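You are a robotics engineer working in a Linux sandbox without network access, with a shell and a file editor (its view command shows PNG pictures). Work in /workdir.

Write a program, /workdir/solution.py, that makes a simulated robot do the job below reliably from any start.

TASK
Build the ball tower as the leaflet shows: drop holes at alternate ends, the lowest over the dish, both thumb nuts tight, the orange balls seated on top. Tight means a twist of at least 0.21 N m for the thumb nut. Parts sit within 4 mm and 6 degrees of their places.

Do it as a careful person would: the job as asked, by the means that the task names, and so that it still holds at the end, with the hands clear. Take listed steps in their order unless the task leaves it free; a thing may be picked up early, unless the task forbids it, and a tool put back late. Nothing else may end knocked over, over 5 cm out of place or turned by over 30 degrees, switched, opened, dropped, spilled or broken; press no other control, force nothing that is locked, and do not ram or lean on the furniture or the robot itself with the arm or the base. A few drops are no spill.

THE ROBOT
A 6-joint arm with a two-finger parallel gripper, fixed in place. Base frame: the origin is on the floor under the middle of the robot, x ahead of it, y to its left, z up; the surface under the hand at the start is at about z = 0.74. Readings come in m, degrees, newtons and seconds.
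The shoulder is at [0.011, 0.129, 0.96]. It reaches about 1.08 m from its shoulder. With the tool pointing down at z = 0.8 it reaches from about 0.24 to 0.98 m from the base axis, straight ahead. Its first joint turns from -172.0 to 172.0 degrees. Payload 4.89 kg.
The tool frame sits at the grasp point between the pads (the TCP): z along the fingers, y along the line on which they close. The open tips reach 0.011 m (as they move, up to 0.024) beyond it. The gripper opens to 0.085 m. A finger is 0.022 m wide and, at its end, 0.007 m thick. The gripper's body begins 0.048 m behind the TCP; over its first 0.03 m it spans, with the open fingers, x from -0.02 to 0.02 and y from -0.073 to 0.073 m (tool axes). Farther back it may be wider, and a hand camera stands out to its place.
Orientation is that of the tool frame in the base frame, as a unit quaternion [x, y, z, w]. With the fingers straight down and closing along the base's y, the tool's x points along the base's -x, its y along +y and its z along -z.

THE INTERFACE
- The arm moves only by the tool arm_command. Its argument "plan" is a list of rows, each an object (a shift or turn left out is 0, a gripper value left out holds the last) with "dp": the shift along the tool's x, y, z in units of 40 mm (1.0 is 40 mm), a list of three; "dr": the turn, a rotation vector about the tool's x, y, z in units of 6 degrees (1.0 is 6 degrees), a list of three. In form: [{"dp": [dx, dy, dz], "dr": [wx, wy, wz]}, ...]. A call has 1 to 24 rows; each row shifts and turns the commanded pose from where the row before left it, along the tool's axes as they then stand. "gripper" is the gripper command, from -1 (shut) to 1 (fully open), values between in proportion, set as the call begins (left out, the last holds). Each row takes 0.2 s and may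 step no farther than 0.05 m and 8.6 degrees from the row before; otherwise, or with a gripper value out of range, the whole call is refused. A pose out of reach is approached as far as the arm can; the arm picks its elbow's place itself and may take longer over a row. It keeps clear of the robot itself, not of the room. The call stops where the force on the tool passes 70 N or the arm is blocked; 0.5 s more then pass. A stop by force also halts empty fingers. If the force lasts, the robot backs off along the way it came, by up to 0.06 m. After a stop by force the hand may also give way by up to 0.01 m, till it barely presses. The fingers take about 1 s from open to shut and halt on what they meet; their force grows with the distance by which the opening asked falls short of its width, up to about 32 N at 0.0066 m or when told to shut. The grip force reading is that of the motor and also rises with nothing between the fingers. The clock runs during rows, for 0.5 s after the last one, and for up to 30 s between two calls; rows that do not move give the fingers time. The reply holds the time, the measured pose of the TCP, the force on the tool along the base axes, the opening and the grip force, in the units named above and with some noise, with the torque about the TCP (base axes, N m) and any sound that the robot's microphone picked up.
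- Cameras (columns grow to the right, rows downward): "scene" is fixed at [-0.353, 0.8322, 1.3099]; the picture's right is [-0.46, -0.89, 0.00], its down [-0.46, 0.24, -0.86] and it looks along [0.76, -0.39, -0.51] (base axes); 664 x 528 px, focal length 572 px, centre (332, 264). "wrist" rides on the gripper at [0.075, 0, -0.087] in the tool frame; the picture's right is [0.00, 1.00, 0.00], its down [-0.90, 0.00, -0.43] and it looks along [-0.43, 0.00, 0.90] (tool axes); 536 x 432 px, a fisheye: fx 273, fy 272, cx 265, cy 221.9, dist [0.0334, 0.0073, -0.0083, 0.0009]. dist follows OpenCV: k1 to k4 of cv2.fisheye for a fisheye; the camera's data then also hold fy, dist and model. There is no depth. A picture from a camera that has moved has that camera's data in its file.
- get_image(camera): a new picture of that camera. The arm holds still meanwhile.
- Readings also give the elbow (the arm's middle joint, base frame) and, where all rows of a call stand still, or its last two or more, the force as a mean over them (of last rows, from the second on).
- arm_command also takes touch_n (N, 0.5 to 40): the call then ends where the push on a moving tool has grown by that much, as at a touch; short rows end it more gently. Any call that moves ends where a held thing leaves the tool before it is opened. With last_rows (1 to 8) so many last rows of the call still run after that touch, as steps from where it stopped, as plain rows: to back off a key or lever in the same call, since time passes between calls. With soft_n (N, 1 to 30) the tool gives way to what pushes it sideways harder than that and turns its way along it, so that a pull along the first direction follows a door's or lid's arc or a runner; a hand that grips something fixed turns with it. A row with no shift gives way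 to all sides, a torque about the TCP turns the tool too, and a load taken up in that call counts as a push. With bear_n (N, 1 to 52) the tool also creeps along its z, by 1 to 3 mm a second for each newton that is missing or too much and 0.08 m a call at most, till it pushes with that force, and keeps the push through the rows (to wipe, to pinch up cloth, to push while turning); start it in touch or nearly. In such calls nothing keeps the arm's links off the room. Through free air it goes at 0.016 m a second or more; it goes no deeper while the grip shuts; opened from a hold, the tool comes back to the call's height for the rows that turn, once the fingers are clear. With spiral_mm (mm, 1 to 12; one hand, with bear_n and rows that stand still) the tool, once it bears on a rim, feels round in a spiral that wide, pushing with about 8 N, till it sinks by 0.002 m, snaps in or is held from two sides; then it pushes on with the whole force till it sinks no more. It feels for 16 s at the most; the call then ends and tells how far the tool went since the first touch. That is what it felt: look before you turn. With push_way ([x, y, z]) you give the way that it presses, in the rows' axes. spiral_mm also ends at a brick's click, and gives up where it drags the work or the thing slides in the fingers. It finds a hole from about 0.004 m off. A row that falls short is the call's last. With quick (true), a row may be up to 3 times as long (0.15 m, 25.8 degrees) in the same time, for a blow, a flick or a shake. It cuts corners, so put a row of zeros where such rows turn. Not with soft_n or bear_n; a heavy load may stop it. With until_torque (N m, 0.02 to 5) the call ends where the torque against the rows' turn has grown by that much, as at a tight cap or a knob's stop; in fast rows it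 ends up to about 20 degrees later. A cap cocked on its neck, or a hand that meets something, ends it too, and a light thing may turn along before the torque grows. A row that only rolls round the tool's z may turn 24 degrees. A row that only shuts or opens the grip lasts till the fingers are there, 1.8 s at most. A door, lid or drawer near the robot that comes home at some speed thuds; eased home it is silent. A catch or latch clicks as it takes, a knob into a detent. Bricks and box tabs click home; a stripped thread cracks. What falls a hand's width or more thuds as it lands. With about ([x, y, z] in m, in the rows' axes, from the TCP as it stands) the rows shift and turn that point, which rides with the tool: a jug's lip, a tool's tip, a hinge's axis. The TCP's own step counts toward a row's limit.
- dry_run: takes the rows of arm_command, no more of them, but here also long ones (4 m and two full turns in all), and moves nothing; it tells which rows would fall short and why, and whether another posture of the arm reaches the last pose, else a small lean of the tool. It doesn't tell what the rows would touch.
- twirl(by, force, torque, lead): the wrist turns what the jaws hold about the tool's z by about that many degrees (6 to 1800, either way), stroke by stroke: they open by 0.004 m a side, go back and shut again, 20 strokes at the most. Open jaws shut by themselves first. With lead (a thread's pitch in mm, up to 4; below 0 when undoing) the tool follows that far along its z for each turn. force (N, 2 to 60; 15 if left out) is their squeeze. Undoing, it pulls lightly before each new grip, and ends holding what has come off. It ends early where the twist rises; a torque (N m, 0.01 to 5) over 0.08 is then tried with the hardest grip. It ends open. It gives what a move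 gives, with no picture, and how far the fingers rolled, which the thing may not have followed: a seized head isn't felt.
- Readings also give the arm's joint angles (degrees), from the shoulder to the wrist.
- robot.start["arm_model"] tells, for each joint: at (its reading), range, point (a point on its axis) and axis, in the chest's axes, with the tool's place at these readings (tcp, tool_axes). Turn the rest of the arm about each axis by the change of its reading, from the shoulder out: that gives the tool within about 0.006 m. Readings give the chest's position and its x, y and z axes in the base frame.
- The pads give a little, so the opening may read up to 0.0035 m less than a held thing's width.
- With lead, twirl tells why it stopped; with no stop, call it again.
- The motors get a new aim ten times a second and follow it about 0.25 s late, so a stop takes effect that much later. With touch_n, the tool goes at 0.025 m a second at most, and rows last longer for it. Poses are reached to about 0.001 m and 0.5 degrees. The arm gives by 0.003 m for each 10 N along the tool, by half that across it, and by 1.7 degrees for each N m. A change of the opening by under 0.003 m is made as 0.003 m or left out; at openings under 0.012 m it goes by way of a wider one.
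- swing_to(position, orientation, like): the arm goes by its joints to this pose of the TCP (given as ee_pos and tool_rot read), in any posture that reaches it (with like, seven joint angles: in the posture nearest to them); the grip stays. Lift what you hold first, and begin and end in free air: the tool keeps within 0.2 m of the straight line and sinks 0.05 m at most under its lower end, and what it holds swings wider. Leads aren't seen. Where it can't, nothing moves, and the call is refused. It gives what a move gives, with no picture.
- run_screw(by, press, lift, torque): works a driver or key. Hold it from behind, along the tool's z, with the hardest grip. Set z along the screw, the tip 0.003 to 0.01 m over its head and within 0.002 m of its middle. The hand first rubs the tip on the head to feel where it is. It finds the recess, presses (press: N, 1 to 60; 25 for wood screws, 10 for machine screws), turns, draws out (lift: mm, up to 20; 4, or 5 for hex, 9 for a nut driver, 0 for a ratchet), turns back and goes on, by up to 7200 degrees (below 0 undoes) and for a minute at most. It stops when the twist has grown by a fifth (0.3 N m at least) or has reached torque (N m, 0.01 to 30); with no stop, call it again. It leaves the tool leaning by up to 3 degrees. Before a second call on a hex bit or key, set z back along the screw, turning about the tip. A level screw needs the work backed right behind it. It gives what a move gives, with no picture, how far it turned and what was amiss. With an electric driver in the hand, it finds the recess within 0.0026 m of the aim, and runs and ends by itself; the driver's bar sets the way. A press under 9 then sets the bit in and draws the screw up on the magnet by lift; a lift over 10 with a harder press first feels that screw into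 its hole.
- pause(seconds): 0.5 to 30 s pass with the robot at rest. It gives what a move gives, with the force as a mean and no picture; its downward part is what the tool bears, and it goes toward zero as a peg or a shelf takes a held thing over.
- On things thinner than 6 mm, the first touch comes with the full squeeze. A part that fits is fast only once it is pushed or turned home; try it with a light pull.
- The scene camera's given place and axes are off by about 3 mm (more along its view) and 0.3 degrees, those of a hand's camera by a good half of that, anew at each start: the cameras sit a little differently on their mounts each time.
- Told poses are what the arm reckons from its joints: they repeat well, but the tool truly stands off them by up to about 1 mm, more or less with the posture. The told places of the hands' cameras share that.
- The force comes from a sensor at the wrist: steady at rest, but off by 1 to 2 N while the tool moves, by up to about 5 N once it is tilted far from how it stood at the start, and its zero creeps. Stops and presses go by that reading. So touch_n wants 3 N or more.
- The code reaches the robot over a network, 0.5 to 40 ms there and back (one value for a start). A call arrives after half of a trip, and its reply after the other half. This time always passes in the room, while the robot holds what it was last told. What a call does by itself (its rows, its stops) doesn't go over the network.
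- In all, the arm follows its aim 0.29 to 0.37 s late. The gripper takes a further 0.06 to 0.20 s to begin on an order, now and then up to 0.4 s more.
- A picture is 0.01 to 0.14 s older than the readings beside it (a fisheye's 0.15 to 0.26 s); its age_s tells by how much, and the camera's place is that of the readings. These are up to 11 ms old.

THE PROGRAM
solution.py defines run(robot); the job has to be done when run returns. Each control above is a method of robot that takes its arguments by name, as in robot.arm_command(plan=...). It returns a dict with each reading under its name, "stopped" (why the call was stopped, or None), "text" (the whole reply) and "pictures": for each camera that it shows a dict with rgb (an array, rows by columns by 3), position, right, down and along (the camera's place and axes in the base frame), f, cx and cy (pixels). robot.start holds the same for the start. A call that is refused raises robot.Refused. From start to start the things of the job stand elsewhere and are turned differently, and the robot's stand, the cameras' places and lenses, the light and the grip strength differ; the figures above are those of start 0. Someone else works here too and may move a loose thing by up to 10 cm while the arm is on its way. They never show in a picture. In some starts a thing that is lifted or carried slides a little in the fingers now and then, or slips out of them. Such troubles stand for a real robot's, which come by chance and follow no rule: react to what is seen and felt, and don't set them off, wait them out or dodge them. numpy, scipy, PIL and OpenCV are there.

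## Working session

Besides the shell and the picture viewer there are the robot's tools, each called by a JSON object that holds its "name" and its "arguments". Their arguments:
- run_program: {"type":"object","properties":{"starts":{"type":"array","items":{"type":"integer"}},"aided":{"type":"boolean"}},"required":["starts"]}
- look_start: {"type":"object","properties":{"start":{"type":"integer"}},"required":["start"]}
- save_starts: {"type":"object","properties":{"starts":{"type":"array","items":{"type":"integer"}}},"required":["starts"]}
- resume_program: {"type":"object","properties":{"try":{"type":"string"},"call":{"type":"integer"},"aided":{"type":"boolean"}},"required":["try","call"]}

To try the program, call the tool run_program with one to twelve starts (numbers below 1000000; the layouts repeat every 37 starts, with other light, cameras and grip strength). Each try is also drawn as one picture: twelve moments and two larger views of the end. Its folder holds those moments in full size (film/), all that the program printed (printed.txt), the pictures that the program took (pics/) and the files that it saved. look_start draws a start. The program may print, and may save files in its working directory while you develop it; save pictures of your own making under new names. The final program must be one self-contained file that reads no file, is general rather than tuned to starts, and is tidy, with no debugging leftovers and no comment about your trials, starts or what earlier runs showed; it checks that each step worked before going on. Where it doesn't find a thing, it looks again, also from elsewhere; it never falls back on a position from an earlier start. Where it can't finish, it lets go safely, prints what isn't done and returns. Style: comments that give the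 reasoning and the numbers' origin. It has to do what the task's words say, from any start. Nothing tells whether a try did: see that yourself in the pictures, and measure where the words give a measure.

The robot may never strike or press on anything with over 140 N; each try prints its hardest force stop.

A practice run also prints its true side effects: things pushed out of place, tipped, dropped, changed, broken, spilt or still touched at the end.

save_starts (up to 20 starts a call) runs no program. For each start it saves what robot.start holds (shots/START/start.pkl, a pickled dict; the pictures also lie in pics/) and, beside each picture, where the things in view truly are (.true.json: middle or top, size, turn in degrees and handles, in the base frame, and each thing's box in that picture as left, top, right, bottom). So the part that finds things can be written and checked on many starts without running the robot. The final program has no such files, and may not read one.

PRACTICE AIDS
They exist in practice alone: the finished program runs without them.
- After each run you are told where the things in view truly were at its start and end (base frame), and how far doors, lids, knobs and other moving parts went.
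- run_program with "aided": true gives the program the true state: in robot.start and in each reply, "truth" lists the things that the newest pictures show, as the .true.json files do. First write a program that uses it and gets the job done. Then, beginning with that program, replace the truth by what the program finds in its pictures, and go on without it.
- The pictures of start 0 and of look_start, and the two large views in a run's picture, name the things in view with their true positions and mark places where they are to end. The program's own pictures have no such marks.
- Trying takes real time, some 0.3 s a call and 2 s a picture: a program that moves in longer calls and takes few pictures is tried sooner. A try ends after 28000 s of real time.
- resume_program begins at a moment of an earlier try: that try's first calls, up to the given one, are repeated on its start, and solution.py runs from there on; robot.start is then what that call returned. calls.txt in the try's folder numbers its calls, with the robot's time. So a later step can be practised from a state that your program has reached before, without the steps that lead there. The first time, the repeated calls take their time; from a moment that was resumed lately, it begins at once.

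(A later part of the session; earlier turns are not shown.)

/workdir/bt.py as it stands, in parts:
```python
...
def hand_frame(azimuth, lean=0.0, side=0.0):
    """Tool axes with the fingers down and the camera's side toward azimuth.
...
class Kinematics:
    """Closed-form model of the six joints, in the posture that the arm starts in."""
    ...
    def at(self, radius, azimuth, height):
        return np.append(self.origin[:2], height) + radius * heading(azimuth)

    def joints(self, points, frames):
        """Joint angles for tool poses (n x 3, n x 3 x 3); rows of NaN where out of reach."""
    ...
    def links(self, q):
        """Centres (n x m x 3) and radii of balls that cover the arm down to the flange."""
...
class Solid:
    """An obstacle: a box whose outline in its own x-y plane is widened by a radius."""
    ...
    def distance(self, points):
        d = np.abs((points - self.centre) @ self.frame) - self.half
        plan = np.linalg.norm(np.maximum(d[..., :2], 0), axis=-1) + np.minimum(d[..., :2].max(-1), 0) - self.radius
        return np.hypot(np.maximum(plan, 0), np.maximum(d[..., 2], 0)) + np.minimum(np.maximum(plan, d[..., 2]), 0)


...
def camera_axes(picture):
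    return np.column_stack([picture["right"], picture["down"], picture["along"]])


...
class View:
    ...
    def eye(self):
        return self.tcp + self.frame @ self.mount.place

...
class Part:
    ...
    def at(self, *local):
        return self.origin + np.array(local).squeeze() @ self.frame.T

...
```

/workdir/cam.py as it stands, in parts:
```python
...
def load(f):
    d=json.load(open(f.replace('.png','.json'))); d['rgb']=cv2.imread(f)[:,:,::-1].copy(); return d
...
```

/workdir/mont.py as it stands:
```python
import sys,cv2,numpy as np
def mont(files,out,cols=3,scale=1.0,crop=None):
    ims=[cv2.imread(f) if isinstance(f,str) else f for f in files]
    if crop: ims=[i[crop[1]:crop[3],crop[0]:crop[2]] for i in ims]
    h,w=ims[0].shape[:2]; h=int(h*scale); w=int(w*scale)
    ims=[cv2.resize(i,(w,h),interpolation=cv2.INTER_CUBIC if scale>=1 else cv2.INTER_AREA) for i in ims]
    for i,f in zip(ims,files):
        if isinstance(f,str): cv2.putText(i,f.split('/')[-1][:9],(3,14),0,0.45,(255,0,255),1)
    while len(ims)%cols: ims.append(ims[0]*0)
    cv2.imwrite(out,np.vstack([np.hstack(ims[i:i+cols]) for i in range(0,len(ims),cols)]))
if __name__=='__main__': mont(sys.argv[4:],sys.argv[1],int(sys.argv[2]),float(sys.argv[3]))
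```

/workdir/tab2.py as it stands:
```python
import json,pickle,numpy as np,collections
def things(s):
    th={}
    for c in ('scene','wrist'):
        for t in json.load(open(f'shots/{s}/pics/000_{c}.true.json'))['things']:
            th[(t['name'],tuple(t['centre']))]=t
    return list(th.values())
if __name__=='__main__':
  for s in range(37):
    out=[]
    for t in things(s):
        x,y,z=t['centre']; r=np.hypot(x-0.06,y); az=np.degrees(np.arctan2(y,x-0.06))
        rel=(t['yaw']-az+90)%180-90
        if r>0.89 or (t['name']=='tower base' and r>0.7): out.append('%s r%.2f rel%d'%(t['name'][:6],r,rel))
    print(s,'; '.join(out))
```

{"name": "run_program", "arguments": {"starts": [24,30,0], "aided": true}}

```text
start 24: the program ran to its end; ended at 0 s after 23 calls; force stops 0; side effects: none; picture: runs/055_start24/film.png
truly, at the start (base frame, m): tower base middle [0.282, -0.492, 0.851], turned 106.0 degrees; catch dish middle [0.679, -0.768, 0.748], turned 64.0 degrees; metal spacer middle [0.513, -0.519, 0.752], turned 61.0 degrees; metal spacer middle [0.351, -0.771, 0.752], turned 18.0 degrees; red tower ramp middle [0.061, -0.946, 0.747], turned 161.0 degrees; metal spacer middle [0.44, -0.584, 0.752], turned 76.0 degrees; metal spacer middle [0.393, -0.703, 0.752], turned -79.0 degrees; yellow tower ramp middle [0.061, -0.757, 0.747], turned -180.0 degrees; metal spacer middle [0.616, -0.727, 0.752], turned 143.0 degrees; metal spacer middle [0.762, -0.554, 0.752], turned -119.0 degrees; green tower ramp middle [-0.032, -0.422, 0.747], turned 144.0 degrees; metal spacer middle [0.534, -0.576, 0.76], turned 66.0 degrees; metal spacer middle [0.456, -0.531, 0.752], turned -174.0 degrees; blue tower ramp middle [0.061,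 -0.637, 0.747], turned -19.0 degrees; top bar middle [0.036, -0.822, 0.754], turned 177.0 degrees; orange ball middle [0.737, -0.5, 0.749], turned -118.0 degrees
truly, at the end (base frame, m): tower base middle [0.282, -0.492, 0.851], turned 106.0 degrees; catch dish middle [0.679, -0.768, 0.748], turned 64.0 degrees; metal spacer middle [0.513, -0.519, 0.752], turned 61.0 degrees; metal spacer middle [0.351, -0.771, 0.752], turned 18.0 degrees; red tower ramp middle [0.061, -0.946, 0.747], turned 161.0 degrees; metal spacer middle [0.44, -0.584, 0.752], turned 76.0 degrees; metal spacer middle [0.393, -0.703, 0.752], turned -79.0 degrees; yellow tower ramp middle [0.061, -0.757, 0.747], turned -180.0 degrees; metal spacer middle [0.616, -0.727, 0.752], turned 143.0 degrees; metal spacer middle [0.762, -0.554, 0.752], turned -119.0 degrees; green tower ramp middle [-0.032, -0.422, 0.747], turned 144.0 degrees; metal spacer middle [0.534, -0.576, 0.76], turned 66.0 degrees; metal spacer middle [0.456, -0.531, 0.752], turned -174.0 degrees; blue tower ramp middle [0.061, -0.637, 0.747], turned -19.0 degrees; top bar middle [0.036, -0.822, 0.754], turned 177.0 degrees; orange ball middle [0.737, -0.5, 0.749], turned -118.0 degrees
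                                                                                                                                                                                                                                                                                                                                                                                                                                                                                                                                                                                                                                                                                                                                                                                                                                                                                                                                                                                                                                                                                                                                                                                                                                                                                                                                                                                                                                                                                                                                                                                                                                                                                                                                                                                                                                                           
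[(0.3, 1.06, -86, " meet the robot's body"), (0.3, 1.06, 80, " meet the robot's body"), (0.45, 1.06, -95, " meet the robot's body"), (0.45, 1.06, 116, " meet the robot's body"), (0.6, 1.06, -101, " meet the robot's body"), (0.6, 1.06, 140, " meet the robot's body"), (0.8, 1.06, -113, " meet the robot's body"), (0.8, 1.06, 137, " meet the robot's body"), (0.3, 0.76, -89, " meet the robot's body"), (0.3, 0.76, 152, " meet the robot's body"), (0.45, 0.76, -95, " meet the robot's body"), (0.45, 0.76, 146, " meet the robot's body"), (0.6, 0.76, -101, " meet the robot's body"), (0.6, 0.76, 140, " meet the robot's body"), (0.8, 0.76, -143, " meet the robot's body"), (0.8, 0.76, 134, " meet the robot's body")]

start 30: the program ran to its end; ended at 0 s after 23 calls; force stops 0; side effects: none; picture: runs/055_start30/film.png
truly, at the start (base frame, m): tower base middle [0.273, -0.494, 0.851], turned 82.0 degrees; catch dish middle [0.648, -0.473, 0.748], turned -28.0 degrees; metal spacer middle [0.699, -0.377, 0.752], turned 19.0 degrees; metal spacer middle [0.397, -0.647, 0.752], turned 62.0 degrees; red tower ramp middle [0.122, -0.804, 0.747], turned -140.0 degrees; metal spacer middle [0.267, -0.3, 0.752], turned -62.0 degrees; metal spacer middle [0.564, -0.449, 0.752], turned -121.0 degrees; yellow tower ramp middle [0.381, -0.971, 0.747], turned 38.0 degrees; metal spacer middle [0.339, -0.655, 0.752], turned -165.0 degrees; metal spacer middle [0.497, -0.519, 0.752], turned 44.0 degrees; green tower ramp middle [-0.07, -0.663, 0.747], turned 122.0 degrees; metal spacer middle [0.432, -0.676, 0.752], turned 53.0 degrees; metal spacer middle [0.791, -0.486, 0.752], turned 160.0 degrees; blue tower ramp middle [0.239, -0.773, 0.747], turned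 -135.0 degrees; top bar middle [0.304, -0.908, 0.754], turned 62.0 degrees; orange ball middle [0.653, -0.391, 0.749], turned 153.0 degrees
truly, at the end (base frame, m): tower base middle [0.273, -0.494, 0.851], turned 82.0 degrees; catch dish middle [0.648, -0.473, 0.748], turned -28.0 degrees; metal spacer middle [0.699, -0.377, 0.752], turned 19.0 degrees; metal spacer middle [0.397, -0.647, 0.752], turned 62.0 degrees; red tower ramp middle [0.122, -0.804, 0.747], turned -140.0 degrees; metal spacer middle [0.267, -0.3, 0.752], turned -62.0 degrees; metal spacer middle [0.564, -0.449, 0.752], turned -121.0 degrees; yellow tower ramp middle [0.381, -0.971, 0.747], turned 38.0 degrees; metal spacer middle [0.339, -0.655, 0.752], turned -165.0 degrees; metal spacer middle [0.497, -0.519, 0.752], turned 44.0 degrees; green tower ramp middle [-0.07, -0.663, 0.747], turned 122.0 degrees; metal spacer middle [0.432, -0.676, 0.752], turned 53.0 degrees; metal spacer middle [0.791, -0.486, 0.752], turned 160.0 degrees; blue tower ramp middle [0.239, -0.773, 0.747], turned -135.0 degrees; top bar middle [0.304, -0.908, 0.754], turned 62.0 degrees; orange ball middle [0.653, -0.391, 0.749], turned 153.0 degrees
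                                                                                                                                                                                                                                                                                                                                                                                                                                                                                                                                                                                                                                                                                                                                                                                                                                                                                                                                                                                                                                                                                                                                                                                                                                                                                                                                                                                                                                                                                                                                                                                                                                                                                                                                                                                                                                                           
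[(0.3, 1.06, -86, " meet the robot's body"), (0.3, 1.06, 80, " meet the robot's body"), (0.45, 1.06, -95, " meet the robot's body"), (0.45, 1.06, 116, " meet the robot's body"), (0.6, 1.06, -101, " meet the robot's body"), (0.6, 1.06, 140, " meet the robot's body"), (0.8, 1.06, -113, " meet the robot's body"), (0.8, 1.06, 137, " meet the robot's body"), (0.3, 0.76, -89, " meet the robot's body"), (0.3, 0.76, 152, " meet the robot's body"), (0.45, 0.76, -95, " meet the robot's body"), (0.45, 0.76, 146, " meet the robot's body"), (0.6, 0.76, -101, " meet the robot's body"), (0.6, 0.76, 140, " meet the robot's body"), (0.8, 0.76, -143, " meet the robot's body"), (0.8, 0.76, 134, " meet the robot's body")]

start 0: the program ran to its end; ended at 0 s after 23 calls; force stops 0; side effects: none; picture: runs/055_start0/film.png
truly, at the start (base frame, m): tower base middle [0.527, 0.424, 0.851], turned -46.0 degrees; catch dish middle [0.351, 0.789, 0.748], turned 38.0 degrees; metal spacer middle [0.359, 0.61, 0.748], turned 124.0 degrees; metal spacer middle [0.269, 0.573, 0.76], turned -137.0 degrees; red tower ramp middle [0.54, 0.079, 0.747], turned -59.0 degrees; metal spacer middle [0.362, 0.368, 0.752], turned -95.0 degrees; metal spacer middle [0.614, 0.477, 0.752], turned -74.0 degrees; yellow tower ramp middle [0.788, 0.355, 0.747], turned -44.0 degrees; metal spacer middle [0.471, 0.599, 0.752], turned 177.0 degrees; metal spacer middle [0.259, 0.52, 0.76], turned 31.0 degrees; green tower ramp middle [0.682, 0.116, 0.747], turned 133.0 degrees; metal spacer middle [0.587, 0.535, 0.752], turned -3.0 degrees; metal spacer middle [0.448, 0.323, 0.752], turned 173.0 degrees; blue tower ramp middle [0.724, 0.226, 0.747], turned 129.0 degrees; top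 bar middle [0.837, 0.509, 0.754], turned -178.0 degrees; orange ball middle [0.16, 0.778, 0.749], turned 72.0 degrees
truly, at the end (base frame, m): tower base middle [0.527, 0.424, 0.851], turned -46.0 degrees; catch dish middle [0.351, 0.789, 0.748], turned 38.0 degrees; metal spacer middle [0.359, 0.61, 0.748], turned 124.0 degrees; metal spacer middle [0.269, 0.573, 0.76], turned -137.0 degrees; red tower ramp middle [0.54, 0.079, 0.747], turned -59.0 degrees; metal spacer middle [0.362, 0.368, 0.752], turned -95.0 degrees; metal spacer middle [0.614, 0.477, 0.752], turned -74.0 degrees; yellow tower ramp middle [0.788, 0.355, 0.747], turned -44.0 degrees; metal spacer middle [0.471, 0.599, 0.752], turned 177.0 degrees; metal spacer middle [0.259, 0.52, 0.76], turned 31.0 degrees; green tower ramp middle [0.682, 0.116, 0.747], turned 133.0 degrees; metal spacer middle [0.587, 0.535, 0.752], turned -3.0 degrees; metal spacer middle [0.448, 0.323, 0.752], turned 173.0 degrees; blue tower ramp middle [0.724, 0.226, 0.747], turned 129.0 degrees; top bar middle [0.837, 0.509, 0.754], turned -178.0 degrees; orange ball middle [0.16, 0.778, 0.749], turned 72.0 degrees
                                                                                                                                                                                                                                                                                                                                                                                                                                                                                                                                                                                                                                                                                                                                                                                                                                                                                                                                                                                                                                                                                                                                                                                                                                                           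                                                                                                                                                                                                                                                                                                                                                                                                                                                                                                                                                                                                
[(0.3, 1.06, -86, " meet the robot's body"), (0.3, 1.06, 80, " meet the robot's body"), (0.45, 1.06, -95, " meet the robot's body"), (0.45, 1.06, 116, " meet the robot's body"), (0.6, 1.06, -101, " meet the robot's body"), (0.6, 1.06, 140, " meet the robot's body"), (0.8, 1.06, -113, " meet the robot's body"), (0.8, 1.06, 134, " meet the robot's body"), (0.3, 0.76, -89, " meet the robot's body"), (0.3, 0.76, 152, " meet the robot's body"), (0.45, 0.76, -95, " meet the robot's body"), (0.45, 0.76, 146, " meet the robot's body"), (0.6, 0.76, -101, " meet the robot's body"), (0.6, 0.76, 140, " meet the robot's body"), (0.8, 0.76, -143, " meet the robot's body"), (0.8, 0.76, 134, " meet the robot's body")]
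```

```bash
cd /workdir; python3 - <<'E'
from off import *
from scipy.optimize import least_squares
st=pickle.load(open('shots/24/start.pkl','rb')); kin=Kinematics(st)
D=[(0.3,1.06,-86),(0.45,1.06,-95),(0.45,1.06,116),(0.6,1.06,-101),(0.6,1.06,140),(0.8,1.06,-113),(0.8,1.06,136),(0.3,.76,-89),(0.3,.76,152),(.45,.76,-95),(.45,.76,146),(.6,.76,-101),(.6,.76,140),(.8,.76,-143),(.8,.76,134)]
Q=np.array([kin.joints(kin.at(r,a-1.5*np.sign(a),z),hand_frame(a+180))[0] for r,z,a in D]+[[-114.0,-1.5,120.0,117.7,90.1,-69.1],[-110.3,-8.6,111.6,101.4,89.5,-60.2]])
def gaps(x,Q):
    s=Solid([x[0],x[1],x[3]/2],np.eye(3),[0,0,x[3]/2],x[2]); c,r=kin.links(Q); d=s.distance(c)-r; return d.min(1),d.argmin(1)
for x0 in ([-.1,-.15,.03,1.6],[-.15,-.1,.03,1.3],[-.05,-.2,.03,1.4]):
    R=least_squares(lambda x:gaps(x,Q)[0],x0,loss='soft_l1',f_scale=.003); g,i=gaps(R.x,Q); print(R.x*1000,(g*1000).round(),i)
print(Q[:,:4].round())
c=st['pictures']['scene']; A=camera_axes(c)
for u in ((622,206),(656,10)):
    d=A@np.array([(u[0]-c['cx'])/c['f'],(u[1]-c['cy'])/c['f'],1]); print([(c['position']+d*(x-c['position'][0])/d[0]).round(3) for x in (-.05,-.1,-.15)])
E
```

```text
[-136.97 -143.99   68.39 1600.  ] [-20.  10. -56.   4. -12.  -9.  57. -27. -28.  10.  -1.   4.  32. -23.  86.  -1.  12.] [20 16  9 12  0  6  0 20  9 12  0  6  0  2  0 15 16]
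[-187.63 -160.98  104.42 1322.61] [  -4.    6.  -13.   12.   -5.  -31.   44.  -11.   -7.    6.    0.    4.   24. -113.   70.   -8.    3.] [20 20  4 13  0  6  0 20  0 20  0  6  0  6  0 20 20]
[-137.37 -144.91   68.79 1334.36] [-20.  10. -27.   6. -12. -10.  58. -27. -16.   9.  -0.   3.  33. -24.  87.  -1.  11.] [20 16  4 12  0  6  0 20  0 12  0  6  0  2  0 15 16]
[[-111.  -32.  125.   93.]
 [-111.   -7.  109.  102.]
 [  97.   -7.  109.  102.]
 [-112.   14.   87.  100.]
 [ 126.   14.   87.  100.]
 [-121.   45.   40.   84.]
 [ 125.   45.   40.   84.]
 [-114.    9.  156.  165.]
 [ 124.    9.  156.  165.]
 [-111.   22.  132.  154.]
 [ 127.   22.  132.  154.]
 [-112.   35.  107.  142.]
 [ 126.   35.  107.  142.]
 [-151.   56.   65.  120.]
 [ 123.   56.   65.  120.]
 [-114.   -2.  120.  118.]
 [-110.   -9.  112.  101.]]
[array([-0.05, -0.17,  0.82]), array([-0.1 , -0.17,  0.8 ]), array([-0.15, -0.17,  0.78])]
[array([-0.05, -0.19,  1.17]), array([-0.1 , -0.19,  1.17]), array([-0.15, -0.19,  1.16])]
```

```bash
cd /workdir && ls && wc -l src/*.py && cat build.sh final.sh
```

```text
__pycache__
bt.py
build.sh
cam.py
final.sh
lg.sh
log.sh
mock.py
mont.py
off.py
pics
plot.py
resume.txt
runs
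shots
solution.py
src
src_037
src_038
src_051
start0
sub.py
t
tab.py
tab2.py
v
x0.py
   104 src/a_head.py
   259 src/b_arm.py
   524 src/c_vision.py
   286 src/d_find.py
   251 src/e_bench.py
   359 src/f_work.py
   383 src/g_build.py
    12 src/z_run.py
  2178 total
#!/bin/bash
# usage: build.sh tail.py  -> solution.py = src/*.py + tail
cd /workdir; cat src/[a-y]_*.py > bt.py; cat bt.py "$@" > solution.py; python3 -m py_compile solution.py
#!/bin/bash
# the finished program: the sources without the say() lines
cd /workdir; cat src/[a-z]_*.py | grep -v '^ *say(self' > solution.py; python3 -m py_compile solution.py && python3 -m pyflakes solution.py; grep -n 'say(' solution.py; wc -l solution.py
```

```bash
cd /workdir && cat src/a_head.py src/b_arm.py
```

```text
"""Builds the ball tower of the leaflet with one arm and its wrist camera."""
import copy
import itertools

import cv2
import numpy as np
from scipy import ndimage
from scipy.linalg import block_diag
from scipy.spatial.transform import Rotation

# Lengths are in metres and angles in degrees, in the robot's base frame.
# The kit's sizes were measured in rectified close-ups from the wrist camera.
TABLE = 0.74
# Flat-sided things: length, width and height. The leaflet's are those of its sloping face.
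BOXES = {"base": (0.249, 0.079, 0.022), "ramp": (0.240, 0.034, 0.015), "bar": (0.240, 0.036, 0.028),
         "board": (0.190, 0.134, 0.008), "leaflet": (0.420, 0.300, 0.006)}
# Round things: radius and height.
ROUND = {"spacer": (0.009, 0.024), "nut": (0.014, 0.014), "dish": (0.0235, 0.016),
         "funnel": (0.026, 0.028), "ball": (0.0095, 0.019)}
# Half cross-sections: corners (distance from the middle, height), in mm, up the outside and down the inside.
PROFILES = {kind: np.array(corners) / 1000 for kind, corners in {
    "spacer": [(4.4, 0), (9, 0), (9, 24), (4.4, 24)],
    "nut": [(4.4, 0), (7.4, 0), (7.4, 6), (14, 6), (14, 14), (4.4, 14)],
    "dish": [(0, 0), (23.5, 0), (23.5, 16), (21, 16), (21, 2.5), (0, 2.5)],
    "funnel": [(10.4, 0), (13.7, 0), (13.7, 8), (18, 8), (26, 16.5), (26, 28), (23.4, 28), (23.4, 17.5), (10.4, 9)],
    "ball": [(0, 0), (9.5, 9.5), (0, 19)],
    "ramp": [(17, 0), (17, 15)], "bar": [(9, 0), (18, 20), (18, 28)],
    "base": [(39.5, 0), (39.5, 22)], "board": [(67, 0), (67, 8)]}.items()}
# The tilts at which these cross-sections can come to rest after a fall.
TILTS = {"spacer": (0, 90), "nut": (0, 42, 90, 180), "dish": (0, 90, 180), "funnel": (0, 53, 90, 180), "ball": (0,),
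         "ramp": (0, 90, -90, 180), "bar": (0, 66, -66, 90, -90, 180)}
ROD_X, ROD_RADIUS, ROD_TOP = 0.108, 0.004, TABLE + 0.223
PITCH = 1.25                        # of an M8 thread, in mm
THREAD_START = ROD_TOP - 0.011      # a nut slides on till its underside is here
THREAD_END = ROD_TOP - 0.0175       # here the rods grow thicker by a small step
DROP_X = 0.068                      # of the ring on the base, and of a ramp's drop hole
FUNNEL_X, SEATS_X = 0.050, (-0.022, -0.062)
BAR_PLATE, LEAFLET_SLOPE = 0.008, 60.0
# The ramps from the bottom up, as in the leaflet, with their hues.
RAMPS = {"red": 2, "yellow": 46, "green": 130, "blue": 218}

KIT = {"base": 1, "ramp": 4, "bar": 1, "spacer": 8, "nut": 2, "dish": 1, "funnel": 1, "ball": 2}
OPEN = 0.085                        # the fingers' widest opening
TRAVEL = 1.06                       # TCP height at which a held part clears rods and leaflet
HOVER = 0.06                        # height from which the hand looks at a part before it takes it
# Arcs to take pictures from (radius, azimuths); the second set is for another look.
SWEEPS = [[(0.55, range(-48, 43, 18)), (0.8, range(39, -40, -13))],
          [(0.4, range(-60, 61, 20)), (0.64, range(54, -55, -12)), (0.82, range(-45, 46, 10))]]
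# Where else to feel for a rod, toward the camera's side and along the closing line. Its chamfer takes
# up about 1.3 mm, and wriggling 1 mm more. One picture tells least about the first of these two ways.
SEARCH = np.array([(0, 0), (0, 0), (1, 0), (-1, 0), (2, 0), (-2, 0), (0, 1), (0, -1)]) * 0.0016

UP = np.array([0.0, 0.0, 1.0])


class Failed(Exception):
    """The job cannot go on; the text says why."""


class Mishap(Failed):
    """Something went wrong that a fresh look and another go may mend."""


def turn(vector):
    """Rotation matrix of a rotation vector in degrees."""
    return Rotation.from_rotvec(vector, degrees=True).as_matrix()


def turn_between(a, b):
    """Rotation vector, in degrees and in a's axes, that takes frame a to frame b."""
    return Rotation.from_matrix(a.T @ b).as_rotvec(degrees=True)


def heading(angle):
    a = np.radians(angle)
    return np.stack([np.cos(a), np.sin(a), 0 * a], -1)


def bearing(vector):
    return np.degrees(np.arctan2(vector[1], vector[0]))


def wrap(angle):
    return (angle + 180) % 360 - 180


def unit(vector):
    return vector / np.maximum(np.linalg.norm(vector, axis=-1, keepdims=True), 1e-12)


def hand_frame(azimuth, lean=0.0, side=0.0):
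    """Tool axes with the fingers down and the camera's side toward azimuth.

    side tips the closing line out of the level. A positive lean then tips the hand's
    body about that line, toward the camera's side.
    """
    x = heading(azimuth)
    return np.column_stack([x, np.cross(-UP, x), -UP]) @ turn([side, 0, 0]) @ turn([0, -lean, 0])


def way_up(frames):
    """The steepest way up between the pads. Along it, open fingers pass a thing without touching it."""
    closing = frames[..., 1]
    return unit(UP - closing[..., 2:] * closing)


# --------------------------------------------------------------------------------------
# The arm: kinematics, its bulk, and ways through free air
# --------------------------------------------------------------------------------------

class Kinematics:
    """Closed-form model of the six joints, in the posture that the arm starts in."""

    def __init__(self, start):
        model = start["arm_model"]
        points = np.array(model["point"]) + start["chest position"]
        tcp = np.array(model["tcp"]) + start["chest position"]
        across = np.array(model["axis"][1])
        tool_z = np.array(model["tool_axes"][2])
        self.origin = points[0]
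        # Shoulder, elbow and wrist lie in parallel planes, each offset along "across".
        self.offsets = (points[[1, 3, 5]] - self.origin) @ across
        flat = points - np.outer((points - self.origin) @ across, across)
        self.upper = np.linalg.norm(flat[3] - flat[1])
        self.fore = np.linalg.norm(flat[4] - flat[3])
        self.hand = (tcp - points[5]) @ tool_z
        self.link = np.linalg.norm(tcp - self.hand * tool_z - points[5])
        self.limits = np.array(model["range"])[[0, 1, 3, 4, 5, 6]]
        # Keep off the joints' stops, and off the stretched elbow where the arm tracks badly.
        self.limits += [3, -3]
        self.limits[2, 0] = 8

    def polar(self, point):
        """Distance and bearing of a point from the first joint's axis."""
        offset = np.asarray(point)[:2] - self.origin[:2]
        return np.hypot(*offset), bearing(offset)

    def at(self, radius, azimuth, height):
        return np.append(self.origin[:2], height) + radius * heading(azimuth)

    def joints(self, points, frames):
        """Joint angles for tool poses (n x 3, n x 3 x 3); rows of NaN where out of reach."""
        points, frames = np.reshape(points, (-1, 3)), np.reshape(frames, (-1, 3, 3))
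        x, z = frames[:, :, 0], frames[:, :, 2]
        wrist = points - self.hand * z - self.origin
        with np.errstate(invalid="ignore"):
            yaw = np.arctan2(wrist[:, 1], wrist[:, 0]) - np.arcsin(self.offsets[2] / np.hypot(*wrist.T[:2]))
            radial, across = heading(np.degrees(yaw)), heading(np.degrees(yaw) + 90)
            link = unit(np.cross(z, across))
            end = wrist - self.link * link
            out, up = np.sum(end * radial, 1), end[:, 2]
            elbow = np.arccos((out ** 2 + up ** 2 - self.upper ** 2 - self.fore ** 2) / (2 * self.upper * self.fore))
            shoulder = np.arctan2(out, up) - np.arctan2(self.fore * np.sin(elbow), self.upper + self.fore * np.cos(elbow))
            pitch = shoulder + elbow + np.arctan2(link[:, 2], np.sum(link * radial, 1))
            roll = np.arctan2(np.sum(np.cross(-link, x) * z, 1), -np.sum(link * x, 1))
            q = np.degrees(np.column_stack([yaw, shoulder, elbow, pitch, np.arccos(np.sum(z * across, 1)), roll]))
            q[~np.all((q >= self.limits[:, 0]) & (q <= self.limits[:, 1]), 1)] = np.nan
        return q

    def chain(self, q):
        """Shoulder, elbow and forearm's end (in the first joint's plane), across, link, TCP, frame."""
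        q = np.reshape(q, (-1, 6))
        radial, across = heading(q[:, 0]), heading(q[:, 0] + 90)
        a = np.radians(q)[:, :, None]

        def along(angle):
            return np.sin(angle) * radial + np.cos(angle) * UP

        elbow = self.origin + self.upper * along(a[:, 1])
        end = elbow + self.fore * along(a[:, 1] + a[:, 2])
        link = along(a[:, 1] + a[:, 2] - a[:, 3] + np.pi / 2)
        z = np.cos(a[:, 4]) * across + np.sin(a[:, 4]) * np.cross(across, link)
        x = -np.cos(a[:, 5]) * link - np.sin(a[:, 5]) * np.cross(z, link)
        tcp = end + self.offsets[2] * across + self.link * link + self.hand * z
        return elbow, end, across, link, tcp, np.stack([x, np.cross(z, x), z], -1)

    def pose(self, q):
        return self.chain(q)[-2:]

    def links(self, q):
        """Centres (n x m x 3) and radii of balls that cover the arm down to the flange."""
        elbow, end, across, link, _, _ = self.chain(q)
        shoulder_off, elbow_off, wrist_off = self.offsets
        balls = [(self.origin + t * (elbow - self.origin) + shoulder_off * across, 0.062) for t in np.linspace(0.5, 1, 6)]
        balls += [(elbow + off * across, 0.066) for off in np.linspace(elbow_off, shoulder_off + 0.03, 4)]
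        balls += [(elbow + t * (end - elbow) + elbow_off * across, 0.062) for t in np.linspace(0.1, 1, 10)]
        balls += [(end + off * across, 0.06) for off in (-0.03, 0.04)]
        balls += [(end + off * across, 0.05) for off in (0.085, wrist_off)]
        balls += [(end + wrist_off * across + t * link, 0.05) for t in (-0.025, 0.05, 0.1, 0.12)]
        return np.stack([centre for centre, _ in balls], 1), np.array([radius for _, radius in balls])


def tip_reach(gap):
    """How far the finger tips stand beyond the TCP: they swing on links 57 mm long."""
    return 0.024 - 0.057 + np.sqrt(0.057 ** 2 - (gap / 2 - 0.005) ** 2)


def hand_balls(gap):
    """Balls (x, y, z, radius in the tool frame) that cover the hand at this opening."""
    tip, half = tip_reach(gap), gap / 2
    finger = [(x, half + 0.0035, tip - 0.004, 0.004) for x in (-0.008, -0.003, 0.003, 0.008)]
    finger += [(x, half + 0.0055, tip - 0.013, 0.006) for x in (-0.006, 0.006)]
    finger += [(x, half + 0.008, tip - 0.025, 0.008) for x in (-0.005, 0.005)]
    finger += [(x, half + 0.014, tip - 0.043, 0.014) for x in (-0.005, 0.005)]
    finger += [(0, half / 2 + 0.035, -0.045, 0.019), (0, 0.052, -0.072, 0.022), (0, 0.02, -0.07, 0.023)]
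    body = [(0, 0, z, 0.042) for z in (-0.11, -0.135, -0.16, -0.185, -0.215)] + [(0, 0, -0.242, 0.05)]
    camera = [(0.082, 0, -0.1, 0.028), (0.052, 0, -0.115, 0.018)]
    # Opposite the camera, a box stands out from the body.
    box = [(-0.044, y, z, 0.016) for y in (-0.009, 0.009) for z in (-0.091, -0.105, -0.119)] + [(-0.036, 0, -0.178, 0.011)]
    return np.array(finger + [(x, -y, z, r) for x, y, z, r in finger] + body + camera + box)


class Solid:
    """An obstacle: a box whose outline in its own x-y plane is widened by a radius."""

    def __init__(self, centre, frame, half, radius=0.0):
        self.centre, self.frame = np.asarray(centre, float), frame
        self.half, self.radius = np.asarray(half, float), radius
        self.top = self.centre[2] + np.abs(frame[2]) @ self.half

    def distance(self, points):
        d = np.abs((points - self.centre) @ self.frame) - self.half
        plan = np.linalg.norm(np.maximum(d[..., :2], 0), axis=-1) + np.minimum(d[..., :2].max(-1), 0) - self.radius
        return np.hypot(np.maximum(plan, 0), np.maximum(d[..., 2], 0)) + np.minimum(np.maximum(plan, d[..., 2]), 0)


def clearance(kin, q, balls, solids):
    """Least distance to the solids, for each row of q, of the hand's balls and of the arm's links."""
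    tcp, frames = kin.pose(q)
    hand = tcp[:, None] + np.einsum("nij,mj->nmi", frames, balls[:, :3])
    arm, radii = kin.links(q)
    # Finger tips work right down at the table, so only the bigger balls keep their distance from it.
    hand_gap = np.min(hand[..., 2] - balls[:, 3] - TABLE + 0.05 * (balls[:, 3] < 0.015), 1)
    arm_gap = (arm[..., 2] - radii - TABLE).min(1)
    for solid in solids:
        near = solid.distance(tcp) < (0.16 if solid.top < TABLE + 0.04 else 0.4)
        hand_gap[near] = np.minimum(hand_gap[near], (solid.distance(hand[near]) - balls[:, 3]).min(1))
        if solid.top > TABLE + 0.04:
            arm_gap = np.minimum(arm_gap, (solid.distance(arm) - radii).min(1))
    return hand_gap, arm_gap


def joint_line(a, b, step=1.0):
    """Joint angles evenly from a to b; the wrist joints sweep less room per degree."""
    count = int(np.max(np.abs(b - a) * [1, 1, 1, 0.5, 0.5, 0.25]) / step) + 2
    return a + np.linspace(0, 1, count)[:, None] * (b - a)


def straight_line(p0, frame0, p1, frame1, step=0.008, turn_step=3.0):
    """Tool poses evenly along a straight line, both ends included."""
    spin = turn_between(frame0, frame1)
    count = int(max(np.linalg.norm(p1 - p0) / step, np.linalg.norm(spin) / turn_step)) + 2
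    t = np.linspace(0, 1, count)[:, None]
    return p0 + t * (p1 - p0), frame0 @ turn(t * spin)


def is_clear(kin, path, balls, solids, ends):
    """Whether a path of joint angles keeps off the solids. It may be a piece of the way between two ends."""
    end_gaps = np.minimum(*clearance(kin, ends, balls, solids))
    away = np.linalg.norm(kin.pose(path)[0][:, None] - kin.pose(ends)[0], axis=2)
    # Moving, the arm lags and strays; near the two ends it is slow and may be as close as there.
    wanted = np.minimum(0.02, np.min(np.minimum(end_gaps, 0.012) - 0.004 + 0.08 * away, 1))
    return np.all(np.minimum(*clearance(kin, path, balls, solids)) > wanted)


def level_paths(kin, p0, frame0, p1, frame1):
    """Joint angles along a straight line on which the hand turns about the upright, one way round or the other."""
    short = wrap(bearing(frame1[:, 1]) - bearing(frame0[:, 1]))
    rest = turn_between(turn(short * UP) @ frame0, frame1)
    for swing in (short, short - np.copysign(360, short)):
        t = np.linspace(0, 1, int(max(np.linalg.norm(p1 - p0) / 0.008, abs(swing) / 3, np.linalg.norm(rest) / 3)) + 2)[:, None]
        path = kin.joints(p0 + t * (p1 - p0), turn(t * swing * UP) @ frame0 @ turn(t * rest))
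        if not np.isnan(path).any() and np.abs(np.diff(path, axis=0)).max() < 12:
            yield path


def route(kin, start, goal, balls, solids):
    """Joint angles to pass through from start to goal, or None. Long ways go over the top of things."""
    ends, frames = kin.pose([start, goal])

    def is_free(a, b):
        return is_clear(kin, joint_line(a, b), balls, solids, np.array([start, goal]))

    if (np.hypot(*(ends[0] - ends[1])[:2]) < 0.05 or ends[:, 2].min() > TRAVEL - 0.06) and is_free(start, goal):
        return [goal]

    def ways_up(q, point, frame):
        radius, azimuth = kin.polar(point)
        upright = hand_frame(bearing(np.cross(frame[:, 1], -UP)))
        for back, rise, aside in itertools.product((0, 0.05, 0.1, 0.18, 0.3), (0, 0.06), (0, 8, -8, 16, -16)):
            for axes in (frame, upright):
                above = kin.joints(kin.at(radius - back, azimuth + aside, TRAVEL + rise), turn([0, 0, aside]) @ axes)[0]
                if not np.isnan(above[0]) and is_free(q, above):
                    yield above

    for count in (1, 12):
        firsts, lasts = (list(itertools.islice(ways_up(*end), count)) for end in zip((start, goal), ends, frames))
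        for first, last in itertools.product(firsts, lasts):
            if is_free(first, last):
                return [first] * int(ends[0, 2] < TRAVEL - 0.06 or not is_free(start, last)) + [last, goal]
            points, axes = kin.pose((first + last) / 2)
            middle = kin.joints(kin.at(0.55, kin.polar(points[0])[1], TRAVEL + 0.08), axes)[0]
            if not np.isnan(middle[0]) and is_free(first, middle) and is_free(middle, last):
                return [first, middle, last, goal]
    return None


class Arm:
    """Moves the tool and keeps the latest readings."""

    def __init__(self, robot):
        self.robot, self.kin = robot, Kinematics(robot.start)
        self.note(robot.start)

    def note(self, reply):
        self.reply = reply
        self.p = np.array(reply["ee_pos"])
        self.frame = Rotation.from_quat(reply["tool_rot"]).as_matrix()
        self.q = np.array(reply["joint angles"])[[0, 1, 3, 4, 5, 6]]
        self.gap, self.stopped = reply["finger_gap"], reply["stopped"]
        self.force = np.array(reply.get("mean force", reply["contact_force"]))
        self.torque = np.array(reply["torque"])
        return reply

    def follow(self, points, frames, still=0, gap=None, **options):
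        """One row to each pose in turn, then rows that stand still. False if a call was stopped."""
        rows, p, frame = [], self.p, self.frame
        for point, goal in zip(points, frames):
            rows.append({"dp": list(frame.T @ (point - p) / 0.04), "dr": list(turn_between(frame, goal) / 6)})
            p, frame = point, goal
        rows += [{"dp": [0, 0, 0]}] * still
        if gap is not None:
            options["gripper"] = float(np.clip(2 * gap / OPEN - 1, -1, 1))
        for chunk in np.array_split(np.arange(len(rows)), (len(rows) + 23) // 24):
            self.note(self.robot.arm_command(plan=[rows[i] for i in chunk], **options))
            if self.stopped:
                return False
        return True

    def line(self, point, frame=None, step=0.03, **options):
        frame = self.frame if frame is None else frame
        points, frames = straight_line(self.p, self.frame, np.asarray(point, float), frame, step, 6.0)
        return self.follow(points[1:], frames[1:], **options)

    def through(self, path, step=0.042, **options):
        """Along a path of joint angles, easing in and out."""
        points, frames = self.kin.pose(path)
        # The model and the arm's own reckoning differ a little; fade that out along the way.
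        points += np.linspace(1, 0, len(path))[:, None] * (self.p - points[0])
        turns = Rotation.from_matrix(frames[:-1].transpose(0, 2, 1) @ frames[1:]).magnitude()
        # Sinking at 0.055 m a second, a hand that met a rod's top would stay under 140 N.
        sinking = -np.diff(points[:, 2]) * (points[1:, 2] < TRAVEL - 0.02)
        cost = np.maximum.reduce([np.linalg.norm(np.diff(points, axis=0), axis=1) / step, np.degrees(turns) / 7.2,
                                  np.abs(np.diff(path, axis=0)).max(1) / 9.0, sinking / 0.011])
        done = np.concatenate([[0], np.cumsum(cost + 1e-9)])
        speeds = np.ones(int(done[-1]) + 2)
        speeds[[0, -1]] = 0.5
        marks = np.cumsum(speeds) / speeds.sum() * done[-1]
        at = [np.column_stack([np.interp(marks, done, column) for column in table.T]) for table in (points, path)]
        return self.follow(at[0], self.kin.pose(at[1])[1], **options)

    def wait(self, rows=3, **options):
        return self.follow([], [], still=rows, **options)
```

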